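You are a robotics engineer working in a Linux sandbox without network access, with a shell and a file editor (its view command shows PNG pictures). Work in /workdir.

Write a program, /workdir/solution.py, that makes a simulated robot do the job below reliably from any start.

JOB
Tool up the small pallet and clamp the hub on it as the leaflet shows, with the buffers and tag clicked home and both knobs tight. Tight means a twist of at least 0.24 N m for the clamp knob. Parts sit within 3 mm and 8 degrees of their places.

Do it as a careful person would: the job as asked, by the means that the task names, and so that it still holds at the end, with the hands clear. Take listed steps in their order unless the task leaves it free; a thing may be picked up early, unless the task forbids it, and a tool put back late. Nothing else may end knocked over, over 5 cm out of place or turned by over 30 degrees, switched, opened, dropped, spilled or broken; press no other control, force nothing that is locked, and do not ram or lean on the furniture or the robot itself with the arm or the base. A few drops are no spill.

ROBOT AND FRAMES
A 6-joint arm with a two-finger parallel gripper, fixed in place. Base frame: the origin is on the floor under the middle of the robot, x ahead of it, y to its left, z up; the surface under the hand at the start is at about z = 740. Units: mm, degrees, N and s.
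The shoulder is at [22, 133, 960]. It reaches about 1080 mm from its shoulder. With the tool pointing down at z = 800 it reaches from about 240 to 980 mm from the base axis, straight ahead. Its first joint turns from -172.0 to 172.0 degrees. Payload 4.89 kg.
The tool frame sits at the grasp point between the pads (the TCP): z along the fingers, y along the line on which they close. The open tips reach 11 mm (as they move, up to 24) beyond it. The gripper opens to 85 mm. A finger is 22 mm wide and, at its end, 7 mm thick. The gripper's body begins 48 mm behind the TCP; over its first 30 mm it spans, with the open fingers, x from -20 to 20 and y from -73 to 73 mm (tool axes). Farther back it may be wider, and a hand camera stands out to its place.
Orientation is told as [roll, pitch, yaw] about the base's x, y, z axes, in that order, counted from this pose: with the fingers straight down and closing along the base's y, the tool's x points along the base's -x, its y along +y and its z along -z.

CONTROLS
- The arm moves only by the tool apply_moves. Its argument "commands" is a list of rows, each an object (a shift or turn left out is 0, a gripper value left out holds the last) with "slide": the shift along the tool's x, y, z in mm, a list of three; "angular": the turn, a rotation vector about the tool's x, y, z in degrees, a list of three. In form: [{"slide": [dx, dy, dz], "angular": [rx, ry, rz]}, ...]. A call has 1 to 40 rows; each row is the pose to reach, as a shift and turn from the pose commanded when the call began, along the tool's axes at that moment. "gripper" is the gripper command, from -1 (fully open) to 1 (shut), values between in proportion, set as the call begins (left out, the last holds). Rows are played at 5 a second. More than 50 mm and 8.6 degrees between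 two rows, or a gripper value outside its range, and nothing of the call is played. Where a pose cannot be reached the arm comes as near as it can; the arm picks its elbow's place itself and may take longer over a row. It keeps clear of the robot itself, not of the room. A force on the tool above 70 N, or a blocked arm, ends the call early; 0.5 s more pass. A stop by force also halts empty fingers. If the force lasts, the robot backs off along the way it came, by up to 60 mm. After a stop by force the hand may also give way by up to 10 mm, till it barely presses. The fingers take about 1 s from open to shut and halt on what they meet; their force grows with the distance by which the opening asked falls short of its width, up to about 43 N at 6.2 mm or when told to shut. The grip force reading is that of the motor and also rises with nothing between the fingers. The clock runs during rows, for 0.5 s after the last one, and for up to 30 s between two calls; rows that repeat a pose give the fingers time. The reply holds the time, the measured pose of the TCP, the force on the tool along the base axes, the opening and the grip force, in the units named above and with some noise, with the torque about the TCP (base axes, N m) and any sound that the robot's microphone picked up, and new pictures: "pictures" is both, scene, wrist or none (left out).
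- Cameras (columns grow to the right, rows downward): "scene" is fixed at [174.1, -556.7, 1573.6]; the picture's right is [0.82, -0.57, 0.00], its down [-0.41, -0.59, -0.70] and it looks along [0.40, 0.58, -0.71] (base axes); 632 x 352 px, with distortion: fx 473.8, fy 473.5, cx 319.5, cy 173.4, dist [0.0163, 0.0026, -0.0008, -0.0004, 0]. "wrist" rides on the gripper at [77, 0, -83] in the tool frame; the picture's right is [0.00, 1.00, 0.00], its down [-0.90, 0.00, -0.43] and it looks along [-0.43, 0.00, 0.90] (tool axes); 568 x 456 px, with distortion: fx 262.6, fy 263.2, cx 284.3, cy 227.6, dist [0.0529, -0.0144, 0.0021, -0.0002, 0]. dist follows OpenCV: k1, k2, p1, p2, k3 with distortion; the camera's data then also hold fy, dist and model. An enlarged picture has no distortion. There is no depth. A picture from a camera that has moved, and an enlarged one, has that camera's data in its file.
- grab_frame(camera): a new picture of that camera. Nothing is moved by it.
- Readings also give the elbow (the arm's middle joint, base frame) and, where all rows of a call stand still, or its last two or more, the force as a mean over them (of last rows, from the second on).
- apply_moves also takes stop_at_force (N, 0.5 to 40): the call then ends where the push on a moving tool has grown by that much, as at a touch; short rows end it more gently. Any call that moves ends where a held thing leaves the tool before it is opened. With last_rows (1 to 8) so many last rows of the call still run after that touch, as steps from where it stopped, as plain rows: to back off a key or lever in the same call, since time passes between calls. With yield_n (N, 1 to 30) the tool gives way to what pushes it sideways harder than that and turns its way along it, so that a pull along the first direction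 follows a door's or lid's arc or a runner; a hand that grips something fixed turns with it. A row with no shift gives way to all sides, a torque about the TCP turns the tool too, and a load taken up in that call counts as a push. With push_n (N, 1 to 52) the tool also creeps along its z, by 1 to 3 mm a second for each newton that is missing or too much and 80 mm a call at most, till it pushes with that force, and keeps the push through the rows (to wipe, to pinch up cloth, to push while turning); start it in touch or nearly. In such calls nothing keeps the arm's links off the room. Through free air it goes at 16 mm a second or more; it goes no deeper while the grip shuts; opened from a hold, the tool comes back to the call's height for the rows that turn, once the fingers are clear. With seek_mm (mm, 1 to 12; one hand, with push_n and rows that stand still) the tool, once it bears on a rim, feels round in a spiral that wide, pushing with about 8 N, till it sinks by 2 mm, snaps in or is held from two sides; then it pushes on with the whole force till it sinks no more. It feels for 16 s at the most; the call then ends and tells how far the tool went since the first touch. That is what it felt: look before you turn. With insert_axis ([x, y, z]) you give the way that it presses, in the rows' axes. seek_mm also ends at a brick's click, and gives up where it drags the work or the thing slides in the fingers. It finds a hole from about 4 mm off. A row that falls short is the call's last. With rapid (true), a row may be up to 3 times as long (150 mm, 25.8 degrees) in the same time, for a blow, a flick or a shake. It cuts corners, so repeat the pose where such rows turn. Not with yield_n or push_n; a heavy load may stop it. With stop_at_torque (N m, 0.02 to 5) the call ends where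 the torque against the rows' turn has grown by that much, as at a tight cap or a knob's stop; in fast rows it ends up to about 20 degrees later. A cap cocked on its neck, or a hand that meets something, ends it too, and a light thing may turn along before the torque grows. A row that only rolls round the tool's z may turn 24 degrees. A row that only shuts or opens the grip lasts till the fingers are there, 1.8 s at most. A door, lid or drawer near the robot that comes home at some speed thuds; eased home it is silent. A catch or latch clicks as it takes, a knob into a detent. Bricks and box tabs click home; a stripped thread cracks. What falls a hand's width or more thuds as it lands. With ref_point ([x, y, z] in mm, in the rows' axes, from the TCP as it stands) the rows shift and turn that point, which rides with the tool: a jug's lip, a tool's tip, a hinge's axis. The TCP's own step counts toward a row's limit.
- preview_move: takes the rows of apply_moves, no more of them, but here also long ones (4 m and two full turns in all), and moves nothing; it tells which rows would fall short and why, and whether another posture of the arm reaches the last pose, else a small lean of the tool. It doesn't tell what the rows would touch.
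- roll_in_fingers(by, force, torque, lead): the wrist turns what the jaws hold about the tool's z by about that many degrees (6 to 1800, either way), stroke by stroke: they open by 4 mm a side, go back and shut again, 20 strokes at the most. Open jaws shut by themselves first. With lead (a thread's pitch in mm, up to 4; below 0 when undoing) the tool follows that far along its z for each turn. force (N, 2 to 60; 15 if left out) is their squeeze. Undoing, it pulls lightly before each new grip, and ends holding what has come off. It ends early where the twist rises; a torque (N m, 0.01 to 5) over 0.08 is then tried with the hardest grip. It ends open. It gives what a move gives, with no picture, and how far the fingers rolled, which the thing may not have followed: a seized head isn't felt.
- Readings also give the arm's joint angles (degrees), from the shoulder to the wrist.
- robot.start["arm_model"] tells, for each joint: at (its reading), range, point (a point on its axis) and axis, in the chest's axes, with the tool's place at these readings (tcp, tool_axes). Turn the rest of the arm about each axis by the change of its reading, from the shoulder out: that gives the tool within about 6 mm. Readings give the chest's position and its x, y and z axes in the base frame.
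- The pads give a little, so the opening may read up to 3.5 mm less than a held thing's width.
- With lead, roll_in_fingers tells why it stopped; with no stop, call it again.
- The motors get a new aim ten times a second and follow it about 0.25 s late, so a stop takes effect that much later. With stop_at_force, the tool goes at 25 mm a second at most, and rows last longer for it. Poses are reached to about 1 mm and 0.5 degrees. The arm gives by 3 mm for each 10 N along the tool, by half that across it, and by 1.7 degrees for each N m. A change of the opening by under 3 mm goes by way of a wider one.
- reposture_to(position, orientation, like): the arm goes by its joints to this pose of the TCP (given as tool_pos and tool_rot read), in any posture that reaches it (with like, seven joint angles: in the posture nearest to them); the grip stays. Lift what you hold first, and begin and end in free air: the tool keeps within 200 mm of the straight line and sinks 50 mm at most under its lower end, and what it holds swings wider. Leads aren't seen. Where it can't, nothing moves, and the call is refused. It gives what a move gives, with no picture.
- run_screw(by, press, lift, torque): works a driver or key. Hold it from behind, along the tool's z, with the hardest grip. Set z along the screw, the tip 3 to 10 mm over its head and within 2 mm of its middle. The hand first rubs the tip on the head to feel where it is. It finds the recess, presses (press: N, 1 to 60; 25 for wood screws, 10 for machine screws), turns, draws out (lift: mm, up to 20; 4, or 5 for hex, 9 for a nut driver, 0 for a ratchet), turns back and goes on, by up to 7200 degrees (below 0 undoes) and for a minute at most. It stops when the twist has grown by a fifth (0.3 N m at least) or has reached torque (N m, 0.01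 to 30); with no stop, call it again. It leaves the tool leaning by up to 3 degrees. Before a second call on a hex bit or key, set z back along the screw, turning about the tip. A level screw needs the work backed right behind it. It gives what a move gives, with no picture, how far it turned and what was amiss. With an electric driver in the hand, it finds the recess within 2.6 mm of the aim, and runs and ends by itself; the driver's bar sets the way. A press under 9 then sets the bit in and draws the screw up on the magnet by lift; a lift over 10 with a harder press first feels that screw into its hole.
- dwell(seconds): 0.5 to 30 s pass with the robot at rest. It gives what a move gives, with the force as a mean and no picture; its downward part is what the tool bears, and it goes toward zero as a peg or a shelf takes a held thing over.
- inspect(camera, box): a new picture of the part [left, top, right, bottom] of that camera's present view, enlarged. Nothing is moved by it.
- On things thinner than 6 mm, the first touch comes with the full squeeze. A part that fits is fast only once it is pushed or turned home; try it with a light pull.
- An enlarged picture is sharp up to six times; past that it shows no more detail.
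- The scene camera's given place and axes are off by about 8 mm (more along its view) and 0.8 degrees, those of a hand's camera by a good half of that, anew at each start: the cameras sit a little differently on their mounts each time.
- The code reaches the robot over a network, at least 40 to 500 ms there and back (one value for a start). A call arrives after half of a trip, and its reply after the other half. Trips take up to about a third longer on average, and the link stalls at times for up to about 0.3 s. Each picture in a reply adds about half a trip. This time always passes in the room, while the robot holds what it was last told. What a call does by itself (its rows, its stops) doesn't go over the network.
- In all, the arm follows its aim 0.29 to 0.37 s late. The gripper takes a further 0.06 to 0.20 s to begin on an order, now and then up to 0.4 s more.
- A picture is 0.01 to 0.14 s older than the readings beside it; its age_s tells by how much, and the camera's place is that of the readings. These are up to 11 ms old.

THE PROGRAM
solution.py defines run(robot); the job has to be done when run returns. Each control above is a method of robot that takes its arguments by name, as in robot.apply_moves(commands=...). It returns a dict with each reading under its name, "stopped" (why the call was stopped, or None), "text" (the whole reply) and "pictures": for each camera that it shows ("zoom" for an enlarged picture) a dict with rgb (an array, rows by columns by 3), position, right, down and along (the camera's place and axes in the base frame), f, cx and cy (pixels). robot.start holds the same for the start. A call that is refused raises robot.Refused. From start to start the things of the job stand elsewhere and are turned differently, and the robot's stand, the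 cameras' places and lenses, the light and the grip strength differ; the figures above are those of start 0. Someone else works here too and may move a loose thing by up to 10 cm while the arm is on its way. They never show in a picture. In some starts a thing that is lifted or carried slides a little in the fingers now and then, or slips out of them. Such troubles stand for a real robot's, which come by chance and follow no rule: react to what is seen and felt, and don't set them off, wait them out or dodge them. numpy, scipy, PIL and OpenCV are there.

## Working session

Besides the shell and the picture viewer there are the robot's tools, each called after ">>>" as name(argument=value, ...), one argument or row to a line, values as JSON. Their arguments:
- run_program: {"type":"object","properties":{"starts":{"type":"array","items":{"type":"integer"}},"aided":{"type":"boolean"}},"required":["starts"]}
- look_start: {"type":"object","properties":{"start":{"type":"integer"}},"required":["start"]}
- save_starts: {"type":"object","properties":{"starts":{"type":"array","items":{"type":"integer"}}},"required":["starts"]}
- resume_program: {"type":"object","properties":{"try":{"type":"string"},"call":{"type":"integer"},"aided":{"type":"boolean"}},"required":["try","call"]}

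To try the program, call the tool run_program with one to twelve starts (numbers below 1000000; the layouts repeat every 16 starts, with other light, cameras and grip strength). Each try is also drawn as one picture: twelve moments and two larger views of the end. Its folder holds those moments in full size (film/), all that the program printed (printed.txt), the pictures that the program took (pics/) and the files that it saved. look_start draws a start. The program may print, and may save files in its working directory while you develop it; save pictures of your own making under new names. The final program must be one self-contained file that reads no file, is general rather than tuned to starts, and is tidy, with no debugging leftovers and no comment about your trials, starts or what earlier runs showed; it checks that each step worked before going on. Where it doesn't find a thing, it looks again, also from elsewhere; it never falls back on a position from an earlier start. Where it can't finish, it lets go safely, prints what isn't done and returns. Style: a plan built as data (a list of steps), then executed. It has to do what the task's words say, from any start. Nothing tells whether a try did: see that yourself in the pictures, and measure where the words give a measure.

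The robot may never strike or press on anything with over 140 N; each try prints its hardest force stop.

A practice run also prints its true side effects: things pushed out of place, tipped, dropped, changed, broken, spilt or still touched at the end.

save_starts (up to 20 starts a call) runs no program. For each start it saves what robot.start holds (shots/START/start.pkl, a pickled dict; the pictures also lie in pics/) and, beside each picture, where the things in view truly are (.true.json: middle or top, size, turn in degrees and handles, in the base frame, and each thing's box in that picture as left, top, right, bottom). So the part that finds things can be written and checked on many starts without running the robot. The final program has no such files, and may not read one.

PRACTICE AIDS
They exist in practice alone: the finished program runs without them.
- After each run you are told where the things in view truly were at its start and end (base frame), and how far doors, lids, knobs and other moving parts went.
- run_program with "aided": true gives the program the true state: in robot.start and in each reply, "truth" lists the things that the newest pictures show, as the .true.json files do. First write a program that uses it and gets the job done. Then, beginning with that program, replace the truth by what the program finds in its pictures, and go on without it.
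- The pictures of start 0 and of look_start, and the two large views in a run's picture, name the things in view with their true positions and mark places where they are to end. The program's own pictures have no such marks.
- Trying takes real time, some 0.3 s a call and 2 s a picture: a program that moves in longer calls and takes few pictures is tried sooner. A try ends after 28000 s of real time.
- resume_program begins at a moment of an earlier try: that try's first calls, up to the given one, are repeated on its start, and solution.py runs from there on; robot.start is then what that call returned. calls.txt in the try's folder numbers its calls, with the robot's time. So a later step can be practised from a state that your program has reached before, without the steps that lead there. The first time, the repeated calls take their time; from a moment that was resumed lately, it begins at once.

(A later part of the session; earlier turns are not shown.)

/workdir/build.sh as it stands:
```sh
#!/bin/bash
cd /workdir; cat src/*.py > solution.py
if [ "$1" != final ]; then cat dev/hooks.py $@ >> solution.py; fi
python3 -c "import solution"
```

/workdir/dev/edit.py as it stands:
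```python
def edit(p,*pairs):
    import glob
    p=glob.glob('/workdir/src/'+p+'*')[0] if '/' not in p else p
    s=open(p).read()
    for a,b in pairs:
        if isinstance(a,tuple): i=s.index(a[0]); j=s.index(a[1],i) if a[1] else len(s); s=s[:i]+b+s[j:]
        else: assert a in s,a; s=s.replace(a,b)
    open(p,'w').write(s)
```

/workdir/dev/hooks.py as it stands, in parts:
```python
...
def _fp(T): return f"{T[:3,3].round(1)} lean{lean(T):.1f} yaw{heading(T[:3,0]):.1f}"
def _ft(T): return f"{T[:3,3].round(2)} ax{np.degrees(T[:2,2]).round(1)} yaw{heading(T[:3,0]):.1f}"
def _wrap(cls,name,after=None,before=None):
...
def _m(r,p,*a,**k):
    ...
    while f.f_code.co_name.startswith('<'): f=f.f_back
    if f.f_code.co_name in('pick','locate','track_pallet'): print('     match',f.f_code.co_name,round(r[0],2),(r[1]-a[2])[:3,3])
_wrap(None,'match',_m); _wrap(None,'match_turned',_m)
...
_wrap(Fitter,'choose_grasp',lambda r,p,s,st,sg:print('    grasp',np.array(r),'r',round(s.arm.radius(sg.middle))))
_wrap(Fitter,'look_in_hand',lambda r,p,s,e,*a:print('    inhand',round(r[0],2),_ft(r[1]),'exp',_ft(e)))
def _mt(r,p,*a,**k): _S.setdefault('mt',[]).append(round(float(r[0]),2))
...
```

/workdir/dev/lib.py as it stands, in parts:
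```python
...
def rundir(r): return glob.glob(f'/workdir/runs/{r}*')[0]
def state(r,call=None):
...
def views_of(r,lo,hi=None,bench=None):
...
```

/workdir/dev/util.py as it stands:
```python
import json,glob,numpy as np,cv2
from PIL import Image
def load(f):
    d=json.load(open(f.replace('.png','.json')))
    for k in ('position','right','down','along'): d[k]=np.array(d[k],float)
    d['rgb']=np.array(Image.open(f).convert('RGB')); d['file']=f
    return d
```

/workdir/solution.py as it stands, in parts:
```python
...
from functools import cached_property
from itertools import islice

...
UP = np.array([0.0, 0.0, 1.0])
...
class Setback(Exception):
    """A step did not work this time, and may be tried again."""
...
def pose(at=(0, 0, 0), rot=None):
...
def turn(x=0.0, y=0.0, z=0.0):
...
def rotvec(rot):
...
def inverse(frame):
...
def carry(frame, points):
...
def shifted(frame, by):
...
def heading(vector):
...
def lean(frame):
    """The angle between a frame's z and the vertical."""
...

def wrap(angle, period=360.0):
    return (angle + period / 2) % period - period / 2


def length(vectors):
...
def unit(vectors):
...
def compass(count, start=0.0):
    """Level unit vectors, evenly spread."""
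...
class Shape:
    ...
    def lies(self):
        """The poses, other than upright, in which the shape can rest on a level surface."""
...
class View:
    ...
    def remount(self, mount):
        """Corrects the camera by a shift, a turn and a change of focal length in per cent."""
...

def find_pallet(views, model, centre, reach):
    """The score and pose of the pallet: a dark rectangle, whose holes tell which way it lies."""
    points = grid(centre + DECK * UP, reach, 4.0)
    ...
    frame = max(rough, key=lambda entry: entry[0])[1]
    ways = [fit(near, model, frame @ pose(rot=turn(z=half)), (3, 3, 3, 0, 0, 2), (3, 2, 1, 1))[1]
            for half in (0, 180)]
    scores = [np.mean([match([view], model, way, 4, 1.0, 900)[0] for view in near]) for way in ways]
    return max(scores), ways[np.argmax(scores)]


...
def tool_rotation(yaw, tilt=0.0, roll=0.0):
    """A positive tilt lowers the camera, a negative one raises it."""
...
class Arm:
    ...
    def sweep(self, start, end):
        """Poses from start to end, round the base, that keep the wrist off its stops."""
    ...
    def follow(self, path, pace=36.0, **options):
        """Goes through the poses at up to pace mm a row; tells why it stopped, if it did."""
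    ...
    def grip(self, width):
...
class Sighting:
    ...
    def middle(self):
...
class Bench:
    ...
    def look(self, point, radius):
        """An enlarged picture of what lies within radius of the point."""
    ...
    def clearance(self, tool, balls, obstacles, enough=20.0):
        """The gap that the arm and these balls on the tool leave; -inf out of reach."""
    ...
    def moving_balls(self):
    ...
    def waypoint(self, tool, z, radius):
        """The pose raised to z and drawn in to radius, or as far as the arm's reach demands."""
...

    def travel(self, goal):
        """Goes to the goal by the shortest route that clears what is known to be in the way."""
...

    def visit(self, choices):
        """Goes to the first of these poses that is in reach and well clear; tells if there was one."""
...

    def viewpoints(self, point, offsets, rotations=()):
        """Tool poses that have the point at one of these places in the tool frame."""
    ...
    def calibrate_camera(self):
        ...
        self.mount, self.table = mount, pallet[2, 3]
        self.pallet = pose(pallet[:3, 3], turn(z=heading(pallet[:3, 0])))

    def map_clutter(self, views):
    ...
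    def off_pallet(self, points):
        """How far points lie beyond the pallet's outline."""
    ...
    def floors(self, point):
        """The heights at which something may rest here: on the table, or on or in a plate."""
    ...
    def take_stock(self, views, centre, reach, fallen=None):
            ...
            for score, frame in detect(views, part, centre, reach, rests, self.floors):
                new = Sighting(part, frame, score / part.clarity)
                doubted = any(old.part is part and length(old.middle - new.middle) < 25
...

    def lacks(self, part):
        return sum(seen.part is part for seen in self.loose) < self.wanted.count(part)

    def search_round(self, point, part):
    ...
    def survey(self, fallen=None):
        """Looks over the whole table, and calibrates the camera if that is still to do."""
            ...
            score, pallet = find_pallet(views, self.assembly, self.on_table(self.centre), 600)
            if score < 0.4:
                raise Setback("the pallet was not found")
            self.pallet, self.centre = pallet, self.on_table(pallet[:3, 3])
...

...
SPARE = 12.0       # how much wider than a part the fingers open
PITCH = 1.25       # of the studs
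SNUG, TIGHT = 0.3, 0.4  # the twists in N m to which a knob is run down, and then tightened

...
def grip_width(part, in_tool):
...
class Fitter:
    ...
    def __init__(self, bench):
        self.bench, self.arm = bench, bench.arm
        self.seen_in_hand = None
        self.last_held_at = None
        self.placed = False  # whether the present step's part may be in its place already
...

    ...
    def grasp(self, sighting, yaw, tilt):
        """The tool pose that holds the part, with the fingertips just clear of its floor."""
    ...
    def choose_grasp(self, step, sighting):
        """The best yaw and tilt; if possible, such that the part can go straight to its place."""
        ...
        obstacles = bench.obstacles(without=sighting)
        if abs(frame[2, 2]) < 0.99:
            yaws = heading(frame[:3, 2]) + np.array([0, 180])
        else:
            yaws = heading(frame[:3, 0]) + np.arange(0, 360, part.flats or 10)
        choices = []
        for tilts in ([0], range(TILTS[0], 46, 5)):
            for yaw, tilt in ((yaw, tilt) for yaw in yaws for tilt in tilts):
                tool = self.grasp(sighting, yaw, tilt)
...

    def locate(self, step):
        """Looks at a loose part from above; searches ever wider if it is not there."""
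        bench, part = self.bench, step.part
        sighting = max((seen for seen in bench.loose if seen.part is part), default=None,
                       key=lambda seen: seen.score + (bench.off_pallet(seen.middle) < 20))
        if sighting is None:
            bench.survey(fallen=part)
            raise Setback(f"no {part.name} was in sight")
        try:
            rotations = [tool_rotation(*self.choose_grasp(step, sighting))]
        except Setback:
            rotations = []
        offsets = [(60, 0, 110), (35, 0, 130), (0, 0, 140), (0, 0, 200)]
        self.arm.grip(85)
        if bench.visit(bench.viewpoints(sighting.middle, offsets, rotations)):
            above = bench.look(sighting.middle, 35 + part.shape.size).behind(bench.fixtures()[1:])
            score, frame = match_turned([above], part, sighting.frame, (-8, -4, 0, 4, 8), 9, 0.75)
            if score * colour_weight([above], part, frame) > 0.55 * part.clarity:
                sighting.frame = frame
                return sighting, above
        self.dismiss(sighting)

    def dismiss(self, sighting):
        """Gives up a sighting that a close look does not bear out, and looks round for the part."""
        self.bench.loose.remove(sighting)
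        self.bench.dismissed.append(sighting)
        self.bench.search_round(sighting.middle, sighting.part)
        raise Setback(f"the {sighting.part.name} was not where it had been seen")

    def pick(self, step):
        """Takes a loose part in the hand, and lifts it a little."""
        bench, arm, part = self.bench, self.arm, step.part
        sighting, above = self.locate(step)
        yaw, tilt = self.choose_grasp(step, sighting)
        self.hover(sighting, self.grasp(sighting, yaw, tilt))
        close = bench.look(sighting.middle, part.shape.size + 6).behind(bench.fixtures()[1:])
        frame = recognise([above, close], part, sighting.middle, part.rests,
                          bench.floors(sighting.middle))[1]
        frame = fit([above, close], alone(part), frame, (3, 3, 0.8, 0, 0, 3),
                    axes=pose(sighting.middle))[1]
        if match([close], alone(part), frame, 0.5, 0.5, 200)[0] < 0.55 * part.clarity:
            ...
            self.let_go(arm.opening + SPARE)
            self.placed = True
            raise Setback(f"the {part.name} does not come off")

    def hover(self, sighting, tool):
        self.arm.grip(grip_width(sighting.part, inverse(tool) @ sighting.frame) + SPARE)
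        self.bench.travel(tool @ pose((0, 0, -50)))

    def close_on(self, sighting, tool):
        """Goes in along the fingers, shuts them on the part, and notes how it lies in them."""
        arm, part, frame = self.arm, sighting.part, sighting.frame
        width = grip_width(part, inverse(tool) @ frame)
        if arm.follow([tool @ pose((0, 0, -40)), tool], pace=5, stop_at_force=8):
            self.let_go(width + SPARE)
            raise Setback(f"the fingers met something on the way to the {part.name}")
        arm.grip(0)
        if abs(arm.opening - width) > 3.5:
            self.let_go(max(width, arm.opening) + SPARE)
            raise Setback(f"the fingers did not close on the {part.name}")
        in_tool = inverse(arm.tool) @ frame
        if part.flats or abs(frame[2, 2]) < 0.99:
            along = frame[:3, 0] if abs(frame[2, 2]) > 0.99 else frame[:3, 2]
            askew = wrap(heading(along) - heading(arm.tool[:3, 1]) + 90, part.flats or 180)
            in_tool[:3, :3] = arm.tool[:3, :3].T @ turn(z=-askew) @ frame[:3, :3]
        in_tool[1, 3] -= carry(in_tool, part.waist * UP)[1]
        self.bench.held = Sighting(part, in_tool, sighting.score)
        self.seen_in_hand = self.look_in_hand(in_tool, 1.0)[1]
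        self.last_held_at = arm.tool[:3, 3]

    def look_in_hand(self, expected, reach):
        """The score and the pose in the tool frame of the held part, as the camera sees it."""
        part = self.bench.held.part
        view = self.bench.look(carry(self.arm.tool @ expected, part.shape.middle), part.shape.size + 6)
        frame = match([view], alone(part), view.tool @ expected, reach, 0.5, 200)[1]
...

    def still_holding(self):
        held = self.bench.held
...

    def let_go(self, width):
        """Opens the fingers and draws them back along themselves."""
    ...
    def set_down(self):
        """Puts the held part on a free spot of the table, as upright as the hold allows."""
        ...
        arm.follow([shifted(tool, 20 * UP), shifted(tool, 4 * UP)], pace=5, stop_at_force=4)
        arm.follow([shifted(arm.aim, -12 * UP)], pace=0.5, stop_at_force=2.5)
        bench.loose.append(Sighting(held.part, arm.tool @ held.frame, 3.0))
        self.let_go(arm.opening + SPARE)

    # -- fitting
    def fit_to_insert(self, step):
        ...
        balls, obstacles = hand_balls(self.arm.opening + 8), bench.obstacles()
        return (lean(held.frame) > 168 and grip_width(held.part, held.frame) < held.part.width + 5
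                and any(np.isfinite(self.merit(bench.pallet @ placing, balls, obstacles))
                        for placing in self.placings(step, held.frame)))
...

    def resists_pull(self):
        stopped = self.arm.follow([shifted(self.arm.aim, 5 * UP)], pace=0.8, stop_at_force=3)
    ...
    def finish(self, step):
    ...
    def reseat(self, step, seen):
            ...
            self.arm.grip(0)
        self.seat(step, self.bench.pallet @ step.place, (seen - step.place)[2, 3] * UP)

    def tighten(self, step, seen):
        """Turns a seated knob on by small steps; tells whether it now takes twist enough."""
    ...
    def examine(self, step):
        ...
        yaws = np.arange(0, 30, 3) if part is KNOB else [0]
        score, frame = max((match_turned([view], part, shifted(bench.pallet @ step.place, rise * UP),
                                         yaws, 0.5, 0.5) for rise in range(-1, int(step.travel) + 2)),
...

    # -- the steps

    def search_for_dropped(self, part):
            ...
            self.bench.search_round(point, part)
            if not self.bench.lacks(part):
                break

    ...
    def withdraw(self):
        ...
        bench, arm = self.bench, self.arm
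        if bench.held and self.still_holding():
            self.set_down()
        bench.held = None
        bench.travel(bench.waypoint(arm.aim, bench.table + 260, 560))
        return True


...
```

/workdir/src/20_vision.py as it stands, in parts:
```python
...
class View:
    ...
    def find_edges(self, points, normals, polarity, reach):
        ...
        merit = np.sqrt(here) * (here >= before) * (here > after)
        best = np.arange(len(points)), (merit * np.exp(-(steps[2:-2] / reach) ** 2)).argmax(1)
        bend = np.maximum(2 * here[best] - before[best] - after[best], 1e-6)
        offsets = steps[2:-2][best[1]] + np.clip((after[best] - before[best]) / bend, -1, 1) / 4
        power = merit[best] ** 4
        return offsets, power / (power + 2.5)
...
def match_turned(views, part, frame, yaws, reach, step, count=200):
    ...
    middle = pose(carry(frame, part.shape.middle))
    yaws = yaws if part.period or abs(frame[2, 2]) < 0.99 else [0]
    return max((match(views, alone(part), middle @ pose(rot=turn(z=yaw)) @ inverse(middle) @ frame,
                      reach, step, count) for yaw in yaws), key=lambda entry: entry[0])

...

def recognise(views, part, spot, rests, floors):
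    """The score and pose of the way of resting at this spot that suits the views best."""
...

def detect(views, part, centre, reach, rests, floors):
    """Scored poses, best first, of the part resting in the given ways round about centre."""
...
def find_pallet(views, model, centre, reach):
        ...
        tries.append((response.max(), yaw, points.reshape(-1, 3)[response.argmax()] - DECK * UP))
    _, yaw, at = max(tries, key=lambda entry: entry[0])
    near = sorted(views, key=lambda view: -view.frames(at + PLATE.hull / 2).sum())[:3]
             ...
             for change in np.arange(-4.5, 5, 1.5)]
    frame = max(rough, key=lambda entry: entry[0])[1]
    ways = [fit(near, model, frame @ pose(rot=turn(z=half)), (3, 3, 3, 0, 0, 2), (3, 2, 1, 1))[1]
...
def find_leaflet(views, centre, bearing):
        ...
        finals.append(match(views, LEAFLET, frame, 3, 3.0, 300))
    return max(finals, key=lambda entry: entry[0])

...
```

```bash
cd /workdir && cp -r src /tmp/src_016 && python3 - <<'E'
exec(open('/workdir/dev/edit.py').read())
edit('20',
(('def recognise(','def detect('),'''def likeness(views, part, frame, slack=(3, 3, 0.8, 0, 0, 3)):
    """How like the part the views look near the frame (about one if it is there), and its pose."""
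    share, frame = fit(views, alone(part), frame, slack, axes=pose(carry(frame, part.shape.middle)))
    score = max(match(views, alone(part), frame, 0, 0.8, 200)[0], 0)
    return np.sqrt(score / part.clarity * share / 0.75) * colour_weight(views, part, frame), frame


def recognise(views, part, spot, rests, floors):
    """The likeness and pose of the way of resting at this spot that suits the views best."""
    found = []
    for rest in rests:
        period = part.period if is_level(rest) else 360
        base = shifted(rest, -carry(rest, part.shape.middle) * [1, 1, 0])
        for floor in floors:
            rough = [match(views[:3], alone(part), pose((*spot[:2], floor), turn(z=yaw)) @ base,
                           8 + 0.4 * part.shape.size, 2.0, 60)
                     for yaw in np.arange(0, max(period, 1), 10 if period == 30 else 15)]
            for _, frame in sorted(rough, key=lambda entry: -entry[0])[:1 + len(rough) // 8]:
                frame = match_turned(views, part, frame, (-6, -3, 0, 3, 6), 2.4, 0.8)[1]
                found.append(likeness(views, part, frame))
    return best(found)


'''),
('''    yaws = yaws if part.period or abs(frame[2, 2]) < 0.99 else [0]
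    return max((match(views, alone(part), middle @ pose(rot=turn(z=yaw)) @ inverse(middle) @ frame,
                      reach, step, count) for yaw in yaws), key=lambda entry: entry[0])''',
'''    yaws = yaws if part.period or not is_level(frame) else [0]
    return best(match(views, alone(part), middle @ pose(rot=turn(z=yaw)) @ inverse(middle) @ frame,
                      reach, step, count) for yaw in yaws)'''),
('''    _, yaw, at = max(tries, key=lambda entry: entry[0])''','''    _, yaw, at = best(tries)'''),
('''    frame = max(rough, key=lambda entry: entry[0])[1]''','''    frame = best(rough)[1]'''),
('''    return max(finals, key=lambda entry: entry[0])''','''    return best(finals)'''),
('''        best = np.arange(len(points)), (merit * np.exp(-(steps[2:-2] / reach) ** 2)).argmax(1)
        bend = np.maximum(2 * here[best] - before[best] - after[best], 1e-6)
        offsets = steps[2:-2][best[1]] + np.clip((after[best] - before[best]) / bend, -1, 1) / 4
        power = merit[best] ** 4''','''        top = np.arange(len(points)), (merit * np.exp(-(steps[2:-2] / reach) ** 2)).argmax(1)
        bend = np.maximum(2 * here[top] - before[top] - after[top], 1e-6)
        offsets = steps[2:-2][top[1]] + np.clip((after[top] - before[top]) / bend, -1, 1) / 4
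        power = merit[top] ** 4'''),
)
edit('00',('''def wrap(''','''def is_level(frame):
    """Whether a frame is upright or upside down."""
    return abs(frame[2, 2]) > 0.99


def best(entries):
    """The entry that begins with the highest score."""
    return max(entries, key=lambda entry: entry[0])


def wrap('''))
E
cat > dev/t_exam.py <<'E'
exec(open('/workdir/dev/lib.py').read())
import collections; D=collections.defaultdict(list)
for r in sys.argv[1:]:
    for l in open(rundir(r)+'/printed.txt'):
        if l.startswith('=='): c0=int(re.search(r'call (\d+)',l)[1]); step=[s for s in PLAN if l.startswith(f'== {s.part.name} {s.at}')][0]; pics=[]; empty=None
        m=re.search(r'#(\d+) pic',l)
        if m: pics.append(int(m[1]))
        if 'lower left' in l and empty is None and len(pics)>2: empty=pics[-3]
        if l.startswith('    examine'):
            part=step.part; b=state(r,c0).bench
            for tag,c in (('there',pics[-1]),('empty',empty)):
                if c is None: continue
                view=views_of(r,c,bench=b)[0]
                try: b.held=None; b.track_pallet([view.behind([(part.shape, b.pallet @ step.place)])])
                except Exception: continue
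                view = view.behind(b.fixtures()); yaws = np.arange(0, 30, 3) if part is KNOB else [0]
                score, frame = max((match_turned([view], part, shifted(b.pallet @ step.place, rise * UP), yaws, 0.5, 0.5) for rise in range(-1, int(step.travel) + 2)), key=lambda entry: entry[0] - 0.015 * entry[1][2, 3])
                D[part.name,tag].append((round(likeness([view],part,frame,(.7,.7,0,0,0,1))[0],2),round(score*colour_weight([view],part,frame)/part.clarity,2),round((inverse(b.pallet)@frame-step.place)[2,3])))
for k in sorted(D): print(k,' '.join('%.2f/%.2f/%d'%x for x in sorted(D[k],reverse=k[1]=='empty')[:5]),'rises',sorted({x[2] for x in D[k]}) if k[1]=='there' else '')
E
python3 dev/t_exam.py 015_start1 015_start2 016_start3 016_start7 016_start10 016_start12
```

```text
Traceback (most recent call last):
  File "/workdir/dev/t_exam.py", line 7, in <module>
    if m: pics.append(int(m[1]))
          ^^^^
NameError: name 'pics' is not defined
```

```bash
cd /workdir && sed -i 's/^for r in sys.argv\[1:\]:/pics=[]\nfor r in sys.argv[1:]:/' dev/t_exam.py && python3 dev/t_exam.py 015_start1 015_start2 016_start3 016_start7 016_start10 016_start12
```

```text
('centre pin', 'empty') 0.72/0.67/-1 0.58/0.65/-1 0.58/0.60/-1 0.54/0.37/-1 0.42/0.47/-1 rises 
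('centre pin', 'there') 0.81/0.88/-1 0.93/0.98/-1 0.93/1.05/-1 0.94/1.03/-1 0.98/1.02/-1 rises [-1, 0]
('clamp knob', 'empty') 0.06/0.05/-1 0.06/0.05/-1 0.06/0.05/-1 0.06/0.05/-1 0.06/0.05/-1 rises 
('clamp knob', 'there') 0.20/0.18/0 0.20/0.18/0 0.20/0.18/0 0.20/0.19/0 0.20/0.19/0 rises [-1, 0]
('corner buffer', 'empty') 0.02/0.02/-1 0.02/0.02/-1 0.02/0.02/-1 0.02/0.02/-1 0.00/-0.00/-1 rises 
('corner buffer', 'there') 0.82/0.92/-1 0.82/1.00/-1 0.83/0.92/-1 0.84/0.90/-1 0.85/0.93/-1 rises [-1]
('data tag', 'empty') 0.07/0.10/-1 0.07/0.09/-1 0.07/0.08/-1 0.07/0.08/-1 0.06/0.09/-1 rises 
('data tag', 'there') 1.09/1.01/-1 1.09/1.02/-1 1.11/1.03/0 1.12/1.02/-1 1.12/1.03/0 rises [-1, 0]
('flanged hub', 'empty') 0.15/0.16/-1 0.15/0.15/-1 0.14/0.15/-1 0.14/0.14/-1 0.13/0.15/-1 rises 
('flanged hub', 'there') 1.06/1.02/-1 1.07/1.03/-1 1.08/1.02/-1 1.11/0.99/-1 1.11/1.00/0 rises [-1, 0]
('heel post', 'empty') 0.45/0.55/-1 0.41/0.47/-1 0.39/0.33/-1 0.36/0.35/-1 0.31/0.30/-1 rises 
('heel post', 'there') 0.97/1.01/0 0.99/1.01/0 1.07/1.14/-1 1.10/1.13/-1 1.10/1.15/-1 rises [-1, 0]
('index pin', 'empty') 0.12/0.15/-1 0.11/0.14/-1 0.11/0.12/-1 0.11/0.12/-1 0.11/0.11/-1 rises 
('index pin', 'there') 1.01/0.93/-1 1.02/0.98/-1 1.04/0.98/-1 1.04/0.99/-1 1.06/1.01/-1 rises [-1]
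('rest pad', 'empty') 0.09/0.07/-1 0.08/0.07/-1 0.08/0.07/-1 0.08/0.06/-1 0.08/0.06/-1 rises 
('rest pad', 'there') 0.84/0.92/-1 0.85/0.91/-1 0.89/0.89/-1 0.90/0.91/-1 0.90/0.92/-1 rises [-1]
('strap clamp', 'empty') 0.04/0.04/-1 0.04/0.04/-1 0.04/0.04/-1 0.04/0.04/-1 0.03/0.04/-1 rises 
('strap clamp', 'there') 1.00/0.96/-1 1.03/0.95/-1 1.03/0.95/-1 1.04/0.94/-1 1.05/0.94/-1 rises [-1]
```

```bash
cd /workdir && python3 dev/t_exam.py 016_start7 | grep knob;  python3 dev/t_exam.py 015_start1 | grep knob; grep -A40 '== clamp knob (64' runs/016_start7/printed.txt | grep -v '^      #\|match' | tail -22 | cut -c1-120
```

```text
('clamp knob', 'empty') 0.06/0.04/-1 0.05/0.04/-1 rises 
('clamp knob', 'there') 1.02/0.93/-1 1.03/0.95/-1 1.05/0.96/-1 1.05/0.97/-1 1.06/0.96/-1 rises [-1]
('clamp knob', 'empty') 0.06/0.05/-1 0.06/0.04/-1 rises 
('clamp knob', 'there') 0.20/0.18/0 0.20/0.19/0 0.20/0.19/0 0.21/0.19/0 1.03/0.95/-1 rises [-1, 0]
== clamp knob (64, 0) call 546 t1258.2 cpu202
    grasp [337.   0.] r 488
    grasp [337.   0.] r 489
    inhand 0.63 [-0.37 -0.37 36.83] ax[-0.1  0. ] yaw150.0 exp [-0.18  0.   36.56] ax[-0.1 -0. ] yaw150.0
    pallet [640.2 302.2 740.5] lean0.0 yaw-11.7
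    pallet [640.5 302.2 740.6] lean0.0 yaw-11.7
    inhand 0.68 [-0.91 -0.33 37.64] ax[-0.2 -0. ] yaw150.1 exp [-0.37 -0.37 36.83] ax[-0.1  0. ] yaw150.0
    lower left 7.1 xy [-0.03  0.24] []
--
== clamp knob (64, 0) call 624 t1551.9 cpu207
    pallet [641.2 302.4 740. ] lean0.0 yaw-12.1
    examine [-0.4 -0.6 -1. ] 0.71
    inhand 0.64 [-1.69 -0.42 36.87] ax[-0.1  0.2] yaw-120.3 exp [ 0.05 -0.06 36.84] ax[-0.2  0.2] yaw-120.0
== clamp knob (64, 0) call 653 t1601.4 cpu208
    pallet [641.  301.5 740.2] lean0.0 yaw-11.7
    examine [-0.5 -0.1 -1. ] 0.72
The pallet is tooled up, and the hub is clamped.



                                                                                                                        
```

```bash
cd /workdir && python3 - <<'E'
exec(open('/workdir/dev/edit.py').read())
edit('20',
('''    ways = [fit(near, model, frame @ pose(rot=turn(z=half)), (3, 3, 3, 0, 0, 2), (3, 2, 1, 1))[1]
            for half in (0, 180)]
    scores = [np.mean([match([view], model, way, 4, 1.0, 900)[0] for view in near]) for way in ways]
    return max(scores), ways[np.argmax(scores)]
''','''    return orient_pallet(near, model, fit(near, model, frame, (3, 3, 3, 0, 0, 2), (3, 2, 1, 1))[1])
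'''),
('''def find_pallet(views, model, centre, reach):
    """The score and pose of the pallet: a dark rectangle, whose holes tell which way it lies."""''',
'''def orient_pallet(views, model, frame):
    """The score and pose of the pallet, turned end for end if its holes fit better so."""
    return best((np.mean([match([view], model, way, 4, 1.0, 900)[0] for view in views]), way)
                for way in (frame, frame @ pose(rot=turn(z=180))))


def find_pallet(views, model, centre, reach):
    """The score and pose of the pallet, which shows as a dark rectangle."""'''))
edit('40',
(('    def travel(','    def visit('),'''    def way_out(self, tool, balls, obstacles):
        """The end of the clearest straight way from this pose into the open."""
        def merit(way):
            gaps = [self.clearance(shifted(tool, share * way), balls, obstacles, 80.0)
                    for share in np.linspace(0.1, 1, 10)]
            return 10 * min(*gaps, 15) + gaps[-1]

        return shifted(tool, max((140 * spoke + rise * UP for spoke in compass(12)
                                  for rise in (10, 50, 120)), key=merit))

    def routes(self, goal, balls, obstacles):
        """Lists of stops that lead to the goal: straight, ever higher, and by a way out first."""
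        start = self.arm.aim
        for leave, enter in ((False, False), (True, False), (False, True), (True, True)):
            first = self.way_out(start, balls, obstacles) if leave else start
            last = self.way_out(goal, balls, obstacles) if enter else goal
            for height, radius in product((0, 110, 150, 200, 270, 340), (np.inf, 800, 650)):
                z = max(height + self.table, min(first[2, 3], last[2, 3]))
                yield [start, first, self.waypoint(first, z, np.inf), self.waypoint(first, z, radius),
                       self.waypoint(last, z, radius), self.waypoint(last, z, np.inf), last, goal]

    def travel(self, goal):
        """Goes to the goal by the first route that is well clear, or else by the clearest."""
        arm, balls, obstacles = self.arm, self.moving_balls(), self.obstacles()
        ends = [(self.clearance(end, balls, obstacles), end[:2, 3]) for end in (arm.aim, goal)]
        if ends[1][0] < 0:
            raise Setback("the place is out of reach")

        def shortfall(tool):
            wanted = min(15.0, *(max(gap, -10) - 1.5 + 0.2 * length(tool[:2, 3] - at)
                                 for gap, at in ends))
            return (wanted - self.clearance(tool, balls, obstacles)) / max(wanted, 3)

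        least, chosen = 0.8, None
        for stops in self.routes(goal, balls, obstacles):
            path = [tool for a, b in zip(stops, stops[1:]) if not np.allclose(a, b)
                    for tool in arm.sweep(a, b)] or [goal]
            if all(shortfall(tool) < least for tool in path):
                least, chosen = max(map(shortfall, path)), path
            if least <= 0:
                break
        if chosen is None:
            raise Setback("no clear route was found")
        arm.go(chosen)

'''),
('''        self.pallet = pose(pallet[:3, 3], turn(z=heading(pallet[:3, 0])))
''','''        self.pallet = orient_pallet([view.remount(mount) for view in views], self.assembly,
                                    pose(pallet[:3, 3], turn(z=heading(pallet[:3, 0]))))[1]
'''),
('''            if score < 0.4:
                raise Setback("the pallet was not found")''','''            if score < 0.18:
                raise Setback("the pallet was not found")'''),
(('                new = Sighting(part, frame, score / part.clarity)','    def lacks('),'''                new = Sighting(part, frame, score)
                doubts = sum(old.part is part and length(old.middle - new.middle) < 25
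                             for old in self.dismissed)
                new.score -= 0.12 * doubts
                if new.score > 0.58 and not self.is_fitted(new):
                    found.append(new)
        self.loose = []
        for new in sorted(found, key=lambda sighting: -sighting.score):
            if self.lacks(new.part) and all(
                    length(new.middle - other.middle) > 0.45 * (new.part.width + other.part.width)
                    for other in self.loose):
                self.loose.append(new)

    def is_fitted(self, sighting):
        """Whether the sighting is of a stud, or of a part that is in its place."""
        return any(length((self.pallet @ place)[:2, 3] - sighting.middle[:2]) < 14
                   for _, place in self.assembly[1:])

'''),
('''    def lacks(self, part):
        return sum(seen.part is part for seen in self.loose) < self.wanted.count(part)
''','''    def lacks(self, part, score=0.0):
        """Whether fewer parts of the kind have been seen, at that score, than are still wanted."""
        return (sum(seen.part is part and seen.score > score for seen in self.loose)
                < self.wanted.count(part))
'''),
)
edit('00',('from itertools import islice','from itertools import islice, product'))
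edit('50',
('''        self.seen_in_hand = None
''','''        self.misses = 0      # how often the part has not gone in since it was gripped
'''),
('''        if abs(frame[2, 2]) < 0.99:
            yaws = heading(frame[:3, 2]) + np.array([0, 180])
        else:
            yaws = heading(frame[:3, 0]) + np.arange(0, 360, part.flats or 10)''','''        if is_level(frame):
            yaws = heading(frame[:3, 0]) + np.arange(0, 360, part.flats or 10)
        else:
            yaws = heading(frame[:3, 2]) + np.array([0, 180])'''),
('''for yaw, tilt in ((yaw, tilt) for yaw in yaws for tilt in tilts):''','''for yaw, tilt in product(yaws, tilts):'''),
(('    def locate(','    def hover('),'''    def locate(self, step):
        """Looks at a loose part from above; searches ever wider if it is not there."""
        bench, part = self.bench, step.part
        sighting = max((seen for seen in bench.loose if seen.part is part), default=None,
                       key=lambda seen: seen.score + 0.3 * (bench.off_pallet(seen.middle) < 20))
        if sighting is None:
            bench.survey(fallen=part)
            self.placed = bench.lacks(part)
            raise Setback(f"no {part.name} was in sight")
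        try:
            rotations = [tool_rotation(*self.choose_grasp(step, sighting))]
        except Setback:
            rotations = []
        offsets = [(60, 0, 110), (35, 0, 130), (0, 0, 140), (0, 0, 200)]
        self.arm.grip(85)
        if bench.visit(bench.viewpoints(sighting.middle, offsets, rotations)):
            above = bench.look(sighting.middle, 35 + part.shape.size).behind(bench.fixtures()[1:])
            frame = match_turned([above], part, sighting.frame, (-8, -4, 0, 4, 8), 9, 0.75)[1]
            if likeness([above], part, frame)[0] > 0.5:
                sighting.frame = frame
                return sighting, above
        self.dismiss(sighting)

    def dismiss(self, sighting):
        """Gives up a sighting that a close look does not bear out, and looks round for the part."""
        self.bench.loose.remove(sighting)
        self.bench.dismissed.append(sighting)
        self.bench.search_round(sighting.middle, sighting.part)
        raise Setback(f"the {sighting.part.name} was not where it had been seen")

    def pick(self, step):
        """Takes a loose part in the hand, and lifts it a little."""
        bench, arm, part = self.bench, self.arm, step.part
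        sighting, above = self.locate(step)
        yaw, tilt = self.choose_grasp(step, sighting)
        self.hover(sighting, self.grasp(sighting, yaw, tilt))
        close = bench.look(sighting.middle, part.shape.size + 8).behind(bench.fixtures()[1:])
        before = sighting.frame
        score, frame = recognise([above, close], part, sighting.middle, part.rests,
                                 bench.floors(sighting.middle))
        sighting.frame = frame
        if score < SURE or bench.is_fitted(sighting):
            self.dismiss(sighting)
        turned = wrap(rotvec(frame @ inverse(before))[2], is_level(frame) and part.period or 360)
        if abs(lean(frame) - lean(before)) > 10 or abs(turned) > 12:
            raise Setback(f"the {part.name} lies otherwise than it seemed")
        self.close_on(sighting, self.grasp(sighting, yaw + turned, tilt))
        bench.loose.remove(sighting)
        if arm.follow([shifted(arm.aim, 15 * UP)], pace=5, stop_at_force=15) and self.still_holding():
            self.let_go(arm.opening + SPARE)
            self.placed = True
            raise Setback(f"the {part.name} does not come off")

'''),
(('        if part.flats or abs(frame[2, 2]) < 0.99:','    def still_holding('),'''        if part.flats or not is_level(frame):
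            along = frame[:3, 0] if is_level(frame) else frame[:3, 2]
            askew = wrap(heading(along) - heading(arm.tool[:3, 1]) + 90,
                         part.flats if is_level(frame) else 180)
            in_tool[:3, :3] = arm.tool[:3, :3].T @ turn(z=-askew) @ frame[:3, :3]
        in_tool[1, 3] -= carry(in_tool, part.waist * UP)[1]
        self.bench.held = Sighting(part, in_tool, sighting.score)
        self.bench.held.frame = self.look_in_hand(1.5, 0.3)
        self.last_held_at, self.misses = arm.tool[:3, 3], 0

    def look_in_hand(self, reach, depth):
        """The held part's pose in the tool frame, if it is off by up to reach, and by depth."""
        part, expected = self.bench.held.part, self.bench.held.frame
        view = self.bench.look(carry(self.arm.tool, self.bench.held.middle), part.shape.size + 6)
        frame = match([view], alone(part), view.tool @ expected, reach, 0.5, 200)[1]
        axes = pose(carry(frame, part.waist * UP), view.tool[:3, :3])
        slack = (1.5, 0.3, depth, 0.2, 2.3 * depth, 0.5)
        return inverse(view.tool) @ fit([view], alone(part), frame, slack, axes=axes)[1]

    def check_hold(self):
        """Makes sure that the part is still in the hand, and follows it if it has slid."""
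        held = self.bench.held
        if not self.still_holding():
            raise Setback(f"the {held.part.name} slipped out of the fingers")
        self.last_held_at = self.arm.tool[:3, 3]
        seen = self.look_in_hand(6.0, 1.8)
        view_line = unit(held.middle - self.bench.camera_in_tool[:3, 3])
        slide = carry(seen, held.part.shape.hull) - carry(held.frame, held.part.shape.hull)
        if length(np.cross(slide, view_line)).mean() > 0.4:
            held.frame = seen

'''),
('''        arm.follow([shifted(arm.aim, -12 * UP)], pace=0.5, stop_at_force=2.5)
        bench.loose.append(Sighting(held.part, arm.tool @ held.frame, 3.0))
        self.let_go(arm.opening + SPARE)
''','''        self.touch_down(12, pace=0.5)

    def touch_down(self, depth, pace):
        """Lowers the held part until it bears, and lets it go."""
        arm, held = self.arm, self.bench.held
        arm.follow([shifted(arm.aim, -depth * UP)], pace=pace, stop_at_force=2.5)
        self.bench.loose.append(Sighting(held.part, arm.tool @ held.frame, 3.0))
        self.let_go(arm.opening + SPARE)
'''),
('''        return (lean(held.frame) > 168 and grip_width(held.part, held.frame) < held.part.width + 5
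''','''        return (self.misses < 2 and lean(held.frame) > 168
                and grip_width(held.part, held.frame) < held.part.width + 5
'''),
(('        self.placed = True\n        if arm.follow([shifted(home, (step.travel + rise)','    def resists_pull('),'''        self.placed = True
        self.misses += 1
        if arm.follow([shifted(home, (step.travel + rise) * UP) for rise in (23, 7)],
                      pace=5, stop_at_force=6):
            arm.follow([shifted(arm.aim, 25 * UP)], pace=5)
            raise Setback(f"the {step.part.name} did not get down to its place")
        self.seat(step, seated, step.travel + 3)

    def seat(self, step, seated, height):
        """Lowers the held part home from that height, trying round about where it meets a rim."""
        arm = self.arm
        home = pose(seated[:3, 3] - arm.tool[:3, :3] @ self.bench.held.frame[:3, 3], arm.aim[:3, :3])
        arm.sounds.clear()
        for aside in ASIDES @ home[:3, :3].T * [1, 1, 0]:
            arm.follow([shifted(home, height * UP + aside)], pace=5, stop_at_force=10)
            left = self.lower(shifted(home, aside), 6)
            if step.action == "click" and not arm.sounds and left < step.travel - 3:
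                left = self.lower(shifted(home, aside), 18)
            if not self.still_holding() or left > step.travel + 5:
                break
            if left < (step.travel - 1.2 if step.action == "screw" else 2.5):
                self.fast = step.action == "click" and ("snap" in arm.sounds or self.resists_pull())
                if self.fast or step.action != "click":
                    return self.finish(step)
            if left < height - 8:
                home = shifted(home, aside)
            height = left + 3
            arm.follow([shifted(arm.aim, 3 * UP)], pace=5, stop_at_force=15)
        arm.follow([shifted(arm.aim, (step.travel + 25) * UP)], pace=5, stop_at_force=15)
        raise Setback(f"the {step.part.name} did not go into its place")

'''),
('''(seen - step.place)[2, 3] * UP)

    def tighten''','''(seen - step.place)[2, 3])

    def tighten'''),
(('        score, frame = max((match_turned([view], part, shifted(bench.pallet @ step.place','    # -- the steps'),'''        heights = []
        for rise in range(int(step.travel) + 2):
            raised = shifted(step.place, rise * UP)
            score, frame = match_turned([view], part, bench.pallet @ raised, yaws, 0.5, 0.5)
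            heights.append((score - 0.015 * rise, raised, frame))
        _, raised, frame = best(heights)
        if likeness([view], part, frame, (0.7, 0.7, 0.5, 0, 0, 1))[0] < SURE:
            return None
        return pose(raised[:3, 3], bench.pallet[:3, :3].T @ frame[:3, :3])

'''),
('''            if not self.bench.lacks(part):
                break''','''            if not self.bench.lacks(part, SURE):
                break'''),
('''        if bench.held and self.still_holding():
            self.set_down()
        bench.held = None''','''        if bench.held and self.still_holding():
            try:
                self.set_down()
            except Setback:
                self.touch_down(arm.tool[2, 3] - bench.table, pace=3)
        bench.held = None'''),
('''SNUG, TIGHT =''','''SURE = 0.68        # the likeness at which a part is taken to be there
ASIDES = np.vstack([0 * UP, 0.9 * compass(4), 1.4 * compass(4, 45), 2.2 * compass(2)])
SNUG, TIGHT ='''),
)
edit('/workdir/dev/hooks.py',
("""_wrap(Fitter,'look_in_hand',lambda r,p,s,e,*a:print('    inhand',round(r[0],2),_ft(r[1]),'exp',_ft(e)))""","""_wrap(Fitter,'look_in_hand',lambda r,p,s,*a:print('    inhand 0',_ft(r),'exp',_ft(s.bench.held.frame)))
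def _lk(r,p,*a,**k):
    import sys
    n=sys._getframe(2).f_code.co_name
    if n in('pick','locate','examine'): print('     match',n,'likeness',round(r[0],2),_fp(r[1]))
_wrap(None,'likeness',_lk); _wrap(None,'recognise',_lk)"""),
("in('pick','locate','track_pallet')","in('track_pallet',)"))
E
./build.sh && python3 -m pyflakes solution.py 2>&1 | head; cat > /tmp/t.py <<'E'
exec(open('/workdir/dev/lib.py').read())
f=state('016_start5',403); b=f.bench; arm=b.arm
def go(path):
    balls,ob=b.moving_balls(),b.obstacles()
    print(len(path),[round(b.clearance(t,balls,ob)) for t in path]); print(np.array([t[:3,3] for t in path[::5]]).round()); raise SystemExit(time.time()-t0)
arm.go=go; t0=time.time()
f.set_down()
E
python3 /tmp/t.py; sed -n 1,30p dev/t_stock.py
```

```text
python3.13: No module named pyflakes
27 [18, 18, 20, 20, 20, 20, 20, 20, 20, 20, 20, 20, 20, 20, 20, 20, 20, 20, 20, 20, 20, 20, 20, 20, 20, 20, 20]
[[919.  51. 811.]
 [852.  11. 878.]
 [782.  -3. 906.]
 [708.  14. 875.]
 [634.  27. 845.]
 [559.  36. 814.]]
exec(open('/workdir/dev/lib.py').read())
r=sys.argv[1]; st=int(rundir(r).split('start')[1]); f=state(r); b=f.bench
V=views_of(r,1,41); print(len(V)); T=truth(st)
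V=[v.behind(b.fixtures()[1:]) for v in V]
for part in ALL:
    t=time.time(); D=detect(V,part,b.on_table(b.centre),750,[pose()],b.floors); n=b.wanted.count(part)
    def tag(fr):
        x=min(T,key=lambda x:length(np.array(x['centre'][:2])-fr[:2,3])); d=length(np.array(x['centre'][:2])-fr[:2,3])
        return ('OK' if x['name']==part.name else x['name']) if d<8 else str(fr[:2,3].round(0))
    print(f'{part.name} {time.time()-t:.1f}s',[f'{s:.2f} {tag(fr)}' for s,fr in D[:n+3]])1.2940068244934082
```

>>> run_program(
  starts=[4,5,8,9,11],
)

```text
start 4: the program ran to its end; ended at 2379 s after 1284 calls; force stops 0; side effects: none; picture: runs/017_start4/film.png
truly, at the start (base frame, mm): small pallet middle [559.0, 252.0, 773.0], turned -80.0 degrees; rest pad middle [547.0, 636.0, 752.0], turned 120.0 degrees; rest pad middle [638.0, 438.0, 752.0], turned -11.0 degrees; rest pad middle [535.0, 580.0, 752.0], turned -170.0 degrees; centre pin middle [686.0, 669.0, 763.0], turned -42.0 degrees; index pin middle [707.0, 279.0, 758.0], turned -110.0 degrees; heel post middle [708.0, 224.0, 762.0], turned 36.0 degrees; strap clamp middle [534.0, 470.0, 746.0], turned -15.0 degrees; heel post middle [811.0, -77.0, 762.0], turned 12.0 degrees; strap clamp middle [524.0, -105.0, 746.0], turned 12.0 degrees; flanged hub middle [764.0, 585.0, 756.0], turned -89.0 degrees; corner buffer middle [809.0, -27.0, 753.0], turned -6.0 degrees; corner buffer middle [774.0, 74.0, 753.0], turned -35.0 degrees; corner buffer middle [710.0, 143.0, 753.0], turned 101.0 degrees; corner buffer middle [462.0, 68.0, 753.0], turned -98.0 degrees; data tag middle [608.0, -192.0, 750.0], turned -151.0 degrees
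truly, at the end (base frame, mm): small pallet middle [556.0, 251.0, 773.0], turned -81.0 degrees; centre pin middle [556.0, 251.0, 769.0], turned -71.0 degrees; index pin middle [522.0, 245.0, 764.0], turned -111.0 degrees; strap clamp middle [568.0, 181.0, 789.0], turned -81.0 degrees; heel post middle [540.0, 346.0, 768.0], turned 123.0 degrees; strap clamp middle [545.0, 320.0, 789.0], turned 103.0 degrees; flanged hub middle [557.0, 251.0, 787.0], turned -82.0 degrees; corner buffer middle [640.0, 157.0, 760.0], turned 109.0 degrees; corner buffer middle [506.0, 135.0, 760.0], turned -85.0 degrees; corner buffer middle [472.0, 344.0, 760.0], turned -140.0 degrees; corner buffer middle [606.0, 366.0, 760.0], turned 61.0 degrees; data tag middle [482.0, 295.0, 759.0], turned -101.0 degrees; clamp knob middle [546.0, 314.0, 808.0], turned 139.0 degrees; clamp knob middle [566.0, 188.0, 808.0], turned 16.0 degrees; pin board middle [650.0, 540.0, 749.0], turned -90.0 degrees; pallet leaflet middle [922.0, 236.0, 873.0], turned -91.0 degrees
                                                                                                                                                                                                                                                                                                                                                                                                                                                                                                                                                                                                                                                                                                                                                                                                                                                                                                                                                                                                                                                                                                                                                                                                                                                                                                                                                                                            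                                                                                                                                                                                                                                                                                                                                                                                                                                                                                                                                                                                                                                                                                                                                                                                                                                                                                                                                                                                                                                                                                                                                                                  calls 1284 pics 209 cpu 142 real 2862

start 5: the program ran to its end; ended at 1753 s after 756 calls; force stops 0; side effects: none; picture: runs/017_start5/film.png
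truly, at the start (base frame, mm): small pallet middle [710.0, 300.0, 773.0], turned -90.0 degrees; rest pad middle [479.0, 332.0, 752.0], turned 178.0 degrees; rest pad middle [554.0, 280.0, 752.0], turned -71.0 degrees; rest pad middle [651.0, 475.0, 752.0], turned -130.0 degrees; centre pin middle [803.0, 487.0, 763.0], turned 77.0 degrees; index pin middle [489.0, 297.0, 758.0], turned -21.0 degrees; heel post middle [506.0, 80.0, 762.0], turned -146.0 degrees; strap clamp middle [448.0, 532.0, 746.0], turned -72.0 degrees; heel post middle [930.0, 63.0, 762.0], turned -61.0 degrees; strap clamp middle [500.0, 166.0, 746.0], turned -41.0 degrees; flanged hub middle [835.0, 705.0, 756.0], turned -83.0 degrees; corner buffer middle [720.0, -161.0, 753.0], turned -152.0 degrees; corner buffer middle [559.0, 347.0, 753.0], turned 4.0 degrees; corner buffer middle [516.0, -32.0, 753.0], turned -177.0 degrees; corner buffer middle [833.0, 244.0, 753.0], turned -61.0 degrees; data tag middle [765.0, 131.0, 750.0], turned -142.0 degrees
truly, at the end (base frame, mm): small pallet middle [710.0, 296.0, 773.0], turned -90.0 degrees; rest pad middle [692.0, 265.0, 758.0], turned 120.0 degrees; centre pin middle [710.0, 296.0, 769.0], turned 66.0 degrees; index pin middle [675.0, 296.0, 764.0], turned -81.0 degrees; heel post middle [711.0, 392.0, 768.0], turned -56.0 degrees; strap clamp middle [710.0, 225.0, 789.0], turned -91.0 degrees; heel post middle [710.0, 200.0, 768.0], turned -71.0 degrees; strap clamp middle [711.0, 368.0, 789.0], turned 90.0 degrees; flanged hub middle [711.0, 296.0, 787.0], turned 90.0 degrees; corner buffer middle [778.0, 190.0, 760.0], turned -143.0 degrees; corner buffer middle [779.0, 402.0, 760.0], turned 45.0 degrees; corner buffer middle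 [642.0, 190.0, 760.0], turned 103.0 degrees; corner buffer middle [643.0, 402.0, 760.0], turned 39.0 degrees; data tag middle [644.0, 352.0, 759.0], turned 18.0 degrees; clamp knob middle [710.0, 232.0, 808.0], turned 112.0 degrees; clamp knob middle [710.0, 360.0, 808.0], turned 152.0 degrees
                                                                                                                                                                                                                                                                                                                                                                                                                                                                                                                                                                                                                                                                                                                                                                                                                                                                                                                                                                                                                                                                                                                                                                                                                                                                                                                                                                                                                                                                                                                                                                                                                                                                                                                                                                                                                                                                                                                                                                                                                                                                                                                                                                                        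                                                                                                                                                                                                                                                                                                                                                                       calls 756 pics 210 cpu 150 real 1538

start 8: the program ran to its end; ended at 1415 s after 690 calls; force stops 0; side effects: none; picture: runs/017_start8/film.png
truly, at the start (base frame, mm): small pallet middle [661.0, 147.0, 773.0], turned 91.0 degrees; rest pad middle [571.0, 456.0, 752.0], turned 110.0 degrees; rest pad middle [802.0, 274.0, 752.0], turned -154.0 degrees; rest pad middle [741.0, 358.0, 752.0], turned 48.0 degrees; centre pin middle [749.0, 548.0, 763.0], turned -104.0 degrees; index pin middle [543.0, 297.0, 758.0], turned 87.0 degrees; heel post middle [842.0, -95.0, 762.0], turned -43.0 degrees; strap clamp middle [484.0, 242.0, 746.0], turned -6.0 degrees; heel post middle [490.0, -41.0, 762.0], turned 138.0 degrees; strap clamp middle [608.0, -19.0, 746.0], turned 1.0 degrees; flanged hub middle [789.0, 433.0, 756.0], turned -90.0 degrees; corner buffer middle [658.0, -275.0, 753.0], turned 111.0 degrees; corner buffer middle [529.0, 58.0, 753.0], turned -179.0 degrees; corner buffer middle [503.0, -85.0, 753.0], turned -4.0 degrees; corner buffer middle [728.0, -316.0, 753.0], turned 43.0 degrees; data tag middle [785.0, 38.0, 750.0], turned 43.0 degrees
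truly, at the end (base frame, mm): small pallet middle [663.0, 147.0, 773.0], turned 90.0 degrees; rest pad middle [627.0, 147.0, 758.0], turned 28.0 degrees; centre pin middle [663.0, 147.0, 769.0], turned -134.0 degrees; index pin middle [698.0, 147.0, 764.0], turned 67.0 degrees; heel post middle [662.0, 244.0, 768.0], turned 48.0 degrees; strap clamp middle [664.0, 76.0, 789.0], turned -89.0 degrees; heel post middle [664.0, 52.0, 768.0], turned 79.0 degrees; strap clamp middle [662.0, 218.0, 789.0], turned 91.0 degrees; flanged hub middle [663.0, 147.0, 787.0], turned -90.0 degrees; corner buffer middle [594.0, 253.0, 760.0], turned -88.0 degrees; corner buffer middle [730.0, 254.0, 760.0], turned -108.0 degrees; corner buffer middle [732.0, 42.0, 760.0], turned 16.0 degrees; corner buffer middle [596.0, 41.0, 760.0], turned -17.0 degrees; data tag middle [729.0, 92.0, 759.0], turned 34.0 degrees; clamp knob middle [663.0, 83.0, 808.0], turned 158.0 degrees; clamp knob middle [662.0, 211.0, 808.0], turned -14.0 degrees
                                                                                                                                                                                                                                                                                                                                                                                                                                                                                                                                                                                                                                                                                                                                                                                                                                                                                                                                                                                                                                                                                                                                                                                                                                                                                                                                                                                                               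                                                                                                                                                                                                                                                                                                                                                                                                                                                                                                                                                                                                                                                                                                                                                                                                                                                                                                                                                                                                                                                                                                                                                 calls 690 pics 167 cpu 96 real 1385

start 9: the program ran to its end; ended at 2303 s after 1317 calls; force stops 0; side effects: none; picture: runs/017_start9/film.png
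truly, at the start (base frame, mm): small pallet middle [670.0, 355.0, 773.0], turned -2.0 degrees; rest pad middle [616.0, 712.0, 752.0], turned 51.0 degrees; rest pad middle [617.0, 519.0, 752.0], turned 22.0 degrees; rest pad middle [839.0, 495.0, 752.0], turned -159.0 degrees; centre pin middle [817.0, 714.0, 763.0], turned -64.0 degrees; index pin middle [758.0, 482.0, 758.0], turned 161.0 degrees; heel post middle [802.0, 150.0, 762.0], turned -56.0 degrees; strap clamp middle [809.0, 638.0, 746.0], turned 168.0 degrees; heel post middle [700.0, 214.0, 762.0], turned 9.0 degrees; strap clamp middle [623.0, 205.0, 746.0], turned -13.0 degrees; flanged hub middle [646.0, 807.0, 756.0], turned -106.0 degrees; corner buffer middle [507.0, 123.0, 753.0], turned -57.0 degrees; corner buffer middle [787.0, -30.0, 753.0], turned -105.0 degrees; corner buffer middle [488.0, 258.0, 753.0], turned 175.0 degrees; corner buffer middle [657.0, -48.0, 753.0], turned 96.0 degrees; data tag middle [743.0, 217.0, 750.0], turned -142.0 degrees
truly, at the end (base frame, mm): small pallet middle [667.0, 351.0, 773.0], turned -2.0 degrees; centre pin middle [668.0, 352.0, 769.0], turned 116.0 degrees; strap clamp middle [738.0, 350.0, 789.0], turned -2.0 degrees; heel post middle [571.0, 354.0, 768.0], turned 168.0 degrees; strap clamp middle [596.0, 354.0, 789.0], turned -180.0 degrees; flanged hub middle [668.0, 352.0, 787.0], turned -3.0 degrees; corner buffer middle [771.0, 281.0, 760.0], turned -58.0 degrees; corner buffer middle [563.0, 422.0, 760.0], turned 94.0 degrees; corner buffer middle [775.0, 417.0, 760.0], turned 174.0 degrees; corner buffer middle [559.0, 286.0, 760.0], turned 65.0 degrees; data tag middle [609.0, 287.0, 759.0], turned 96.0 degrees; clamp knob middle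 [731.0, 350.0, 808.0], turned -113.0 degrees; clamp knob middle [603.0, 353.0, 808.0], turned 63.0 degrees; buffer board middle [700.0, 60.0, 749.0], turned -90.0 degrees
                                                                                                                                                                                                                                                                                                                                                                                                                                                                                                                                                                                                                                                                                                                                                                                                                                                                                                                                                                                                                                                                                                                                                                                                                                                                                                                                                                                                                                                                                                                                                                                                                                                                                                                                                                                                                                                                                                                                                                                                                                                                                                                                                                                                                                                                                                                    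                                                                                                                                                                                                                                          calls 1317 pics 203 cpu 116 real 2748

start 11: the program ran to its end; ended at 2141 s after 1030 calls; force stops 0; side effects: none; picture: runs/017_start11/film.png
truly, at the start (base frame, mm): small pallet middle [660.0, 350.0, 773.0], turned -90.0 degrees; rest pad middle [658.0, 745.0, 752.0], turned 161.0 degrees; rest pad middle [533.0, 728.0, 752.0], turned -55.0 degrees; rest pad middle [722.0, 520.0, 752.0], turned 169.0 degrees; centre pin middle [502.0, 378.0, 763.0], turned 145.0 degrees; index pin middle [533.0, 584.0, 758.0], turned 100.0 degrees; heel post middle [435.0, 182.0, 762.0], turned 21.0 degrees; strap clamp middle [488.0, 448.0, 746.0], turned 82.0 degrees; heel post middle [712.0, 162.0, 762.0], turned 176.0 degrees; strap clamp middle [570.0, -78.0, 746.0], turned -45.0 degrees; flanged hub middle [782.0, 687.0, 756.0], turned 106.0 degrees; corner buffer middle [513.0, 152.0, 753.0], turned 83.0 degrees; corner buffer middle [480.0, 265.0, 753.0], turned 160.0 degrees; corner buffer middle [525.0, 92.0, 753.0], turned -107.0 degrees; corner buffer middle [783.0, 203.0, 753.0], turned -119.0 degrees; data tag middle [427.0, 224.0, 750.0], turned 15.0 degrees
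truly, at the end (base frame, mm): small pallet middle [657.0, 352.0, 773.0], turned -90.0 degrees; rest pad middle [639.0, 321.0, 758.0], turned -169.0 degrees; centre pin middle [656.0, 352.0, 769.0], turned -145.0 degrees; index pin middle [622.0, 352.0, 764.0], turned 79.0 degrees; heel post middle [657.0, 448.0, 768.0], turned 51.0 degrees; strap clamp middle [657.0, 281.0, 789.0], turned -90.0 degrees; heel post middle [657.0, 256.0, 768.0], turned 76.0 degrees; strap clamp middle [657.0, 423.0, 789.0], turned 90.0 degrees; flanged hub middle [657.0, 352.0, 787.0], turned -180.0 degrees; corner buffer middle [725.0, 246.0, 760.0], turned 73.0 degrees; corner buffer middle [589.0, 246.0, 760.0], turned 50.0 degrees; corner buffer middle [725.0, 458.0, 760.0], turned -140.0 degrees; corner buffer middle [589.0, 458.0, 760.0], turned -29.0 degrees; data tag middle [591.0, 408.0, 759.0], turned 115.0 degrees; clamp knob middle [657.0, 288.0, 808.0], turned 174.0 degrees; clamp knob middle [657.0, 416.0, 808.0], turned 68.0 degrees
                                                                                                                                                                                                                                                                                                                                                                                                                                                                                                                                                                                                                                                                                                                                                                                                                                                                                                                                                                                                                                                                                                                                                                                                                                                                                                                                                                                                      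                                                                                                                                                                                                                                                                                                                                                                                                                                                                                                                                                                                                                                                                                                                                                                                                                                                                                                                                                                                                                                                                                                                                                        calls 1030 pics 311 cpu 507 real 2047
```

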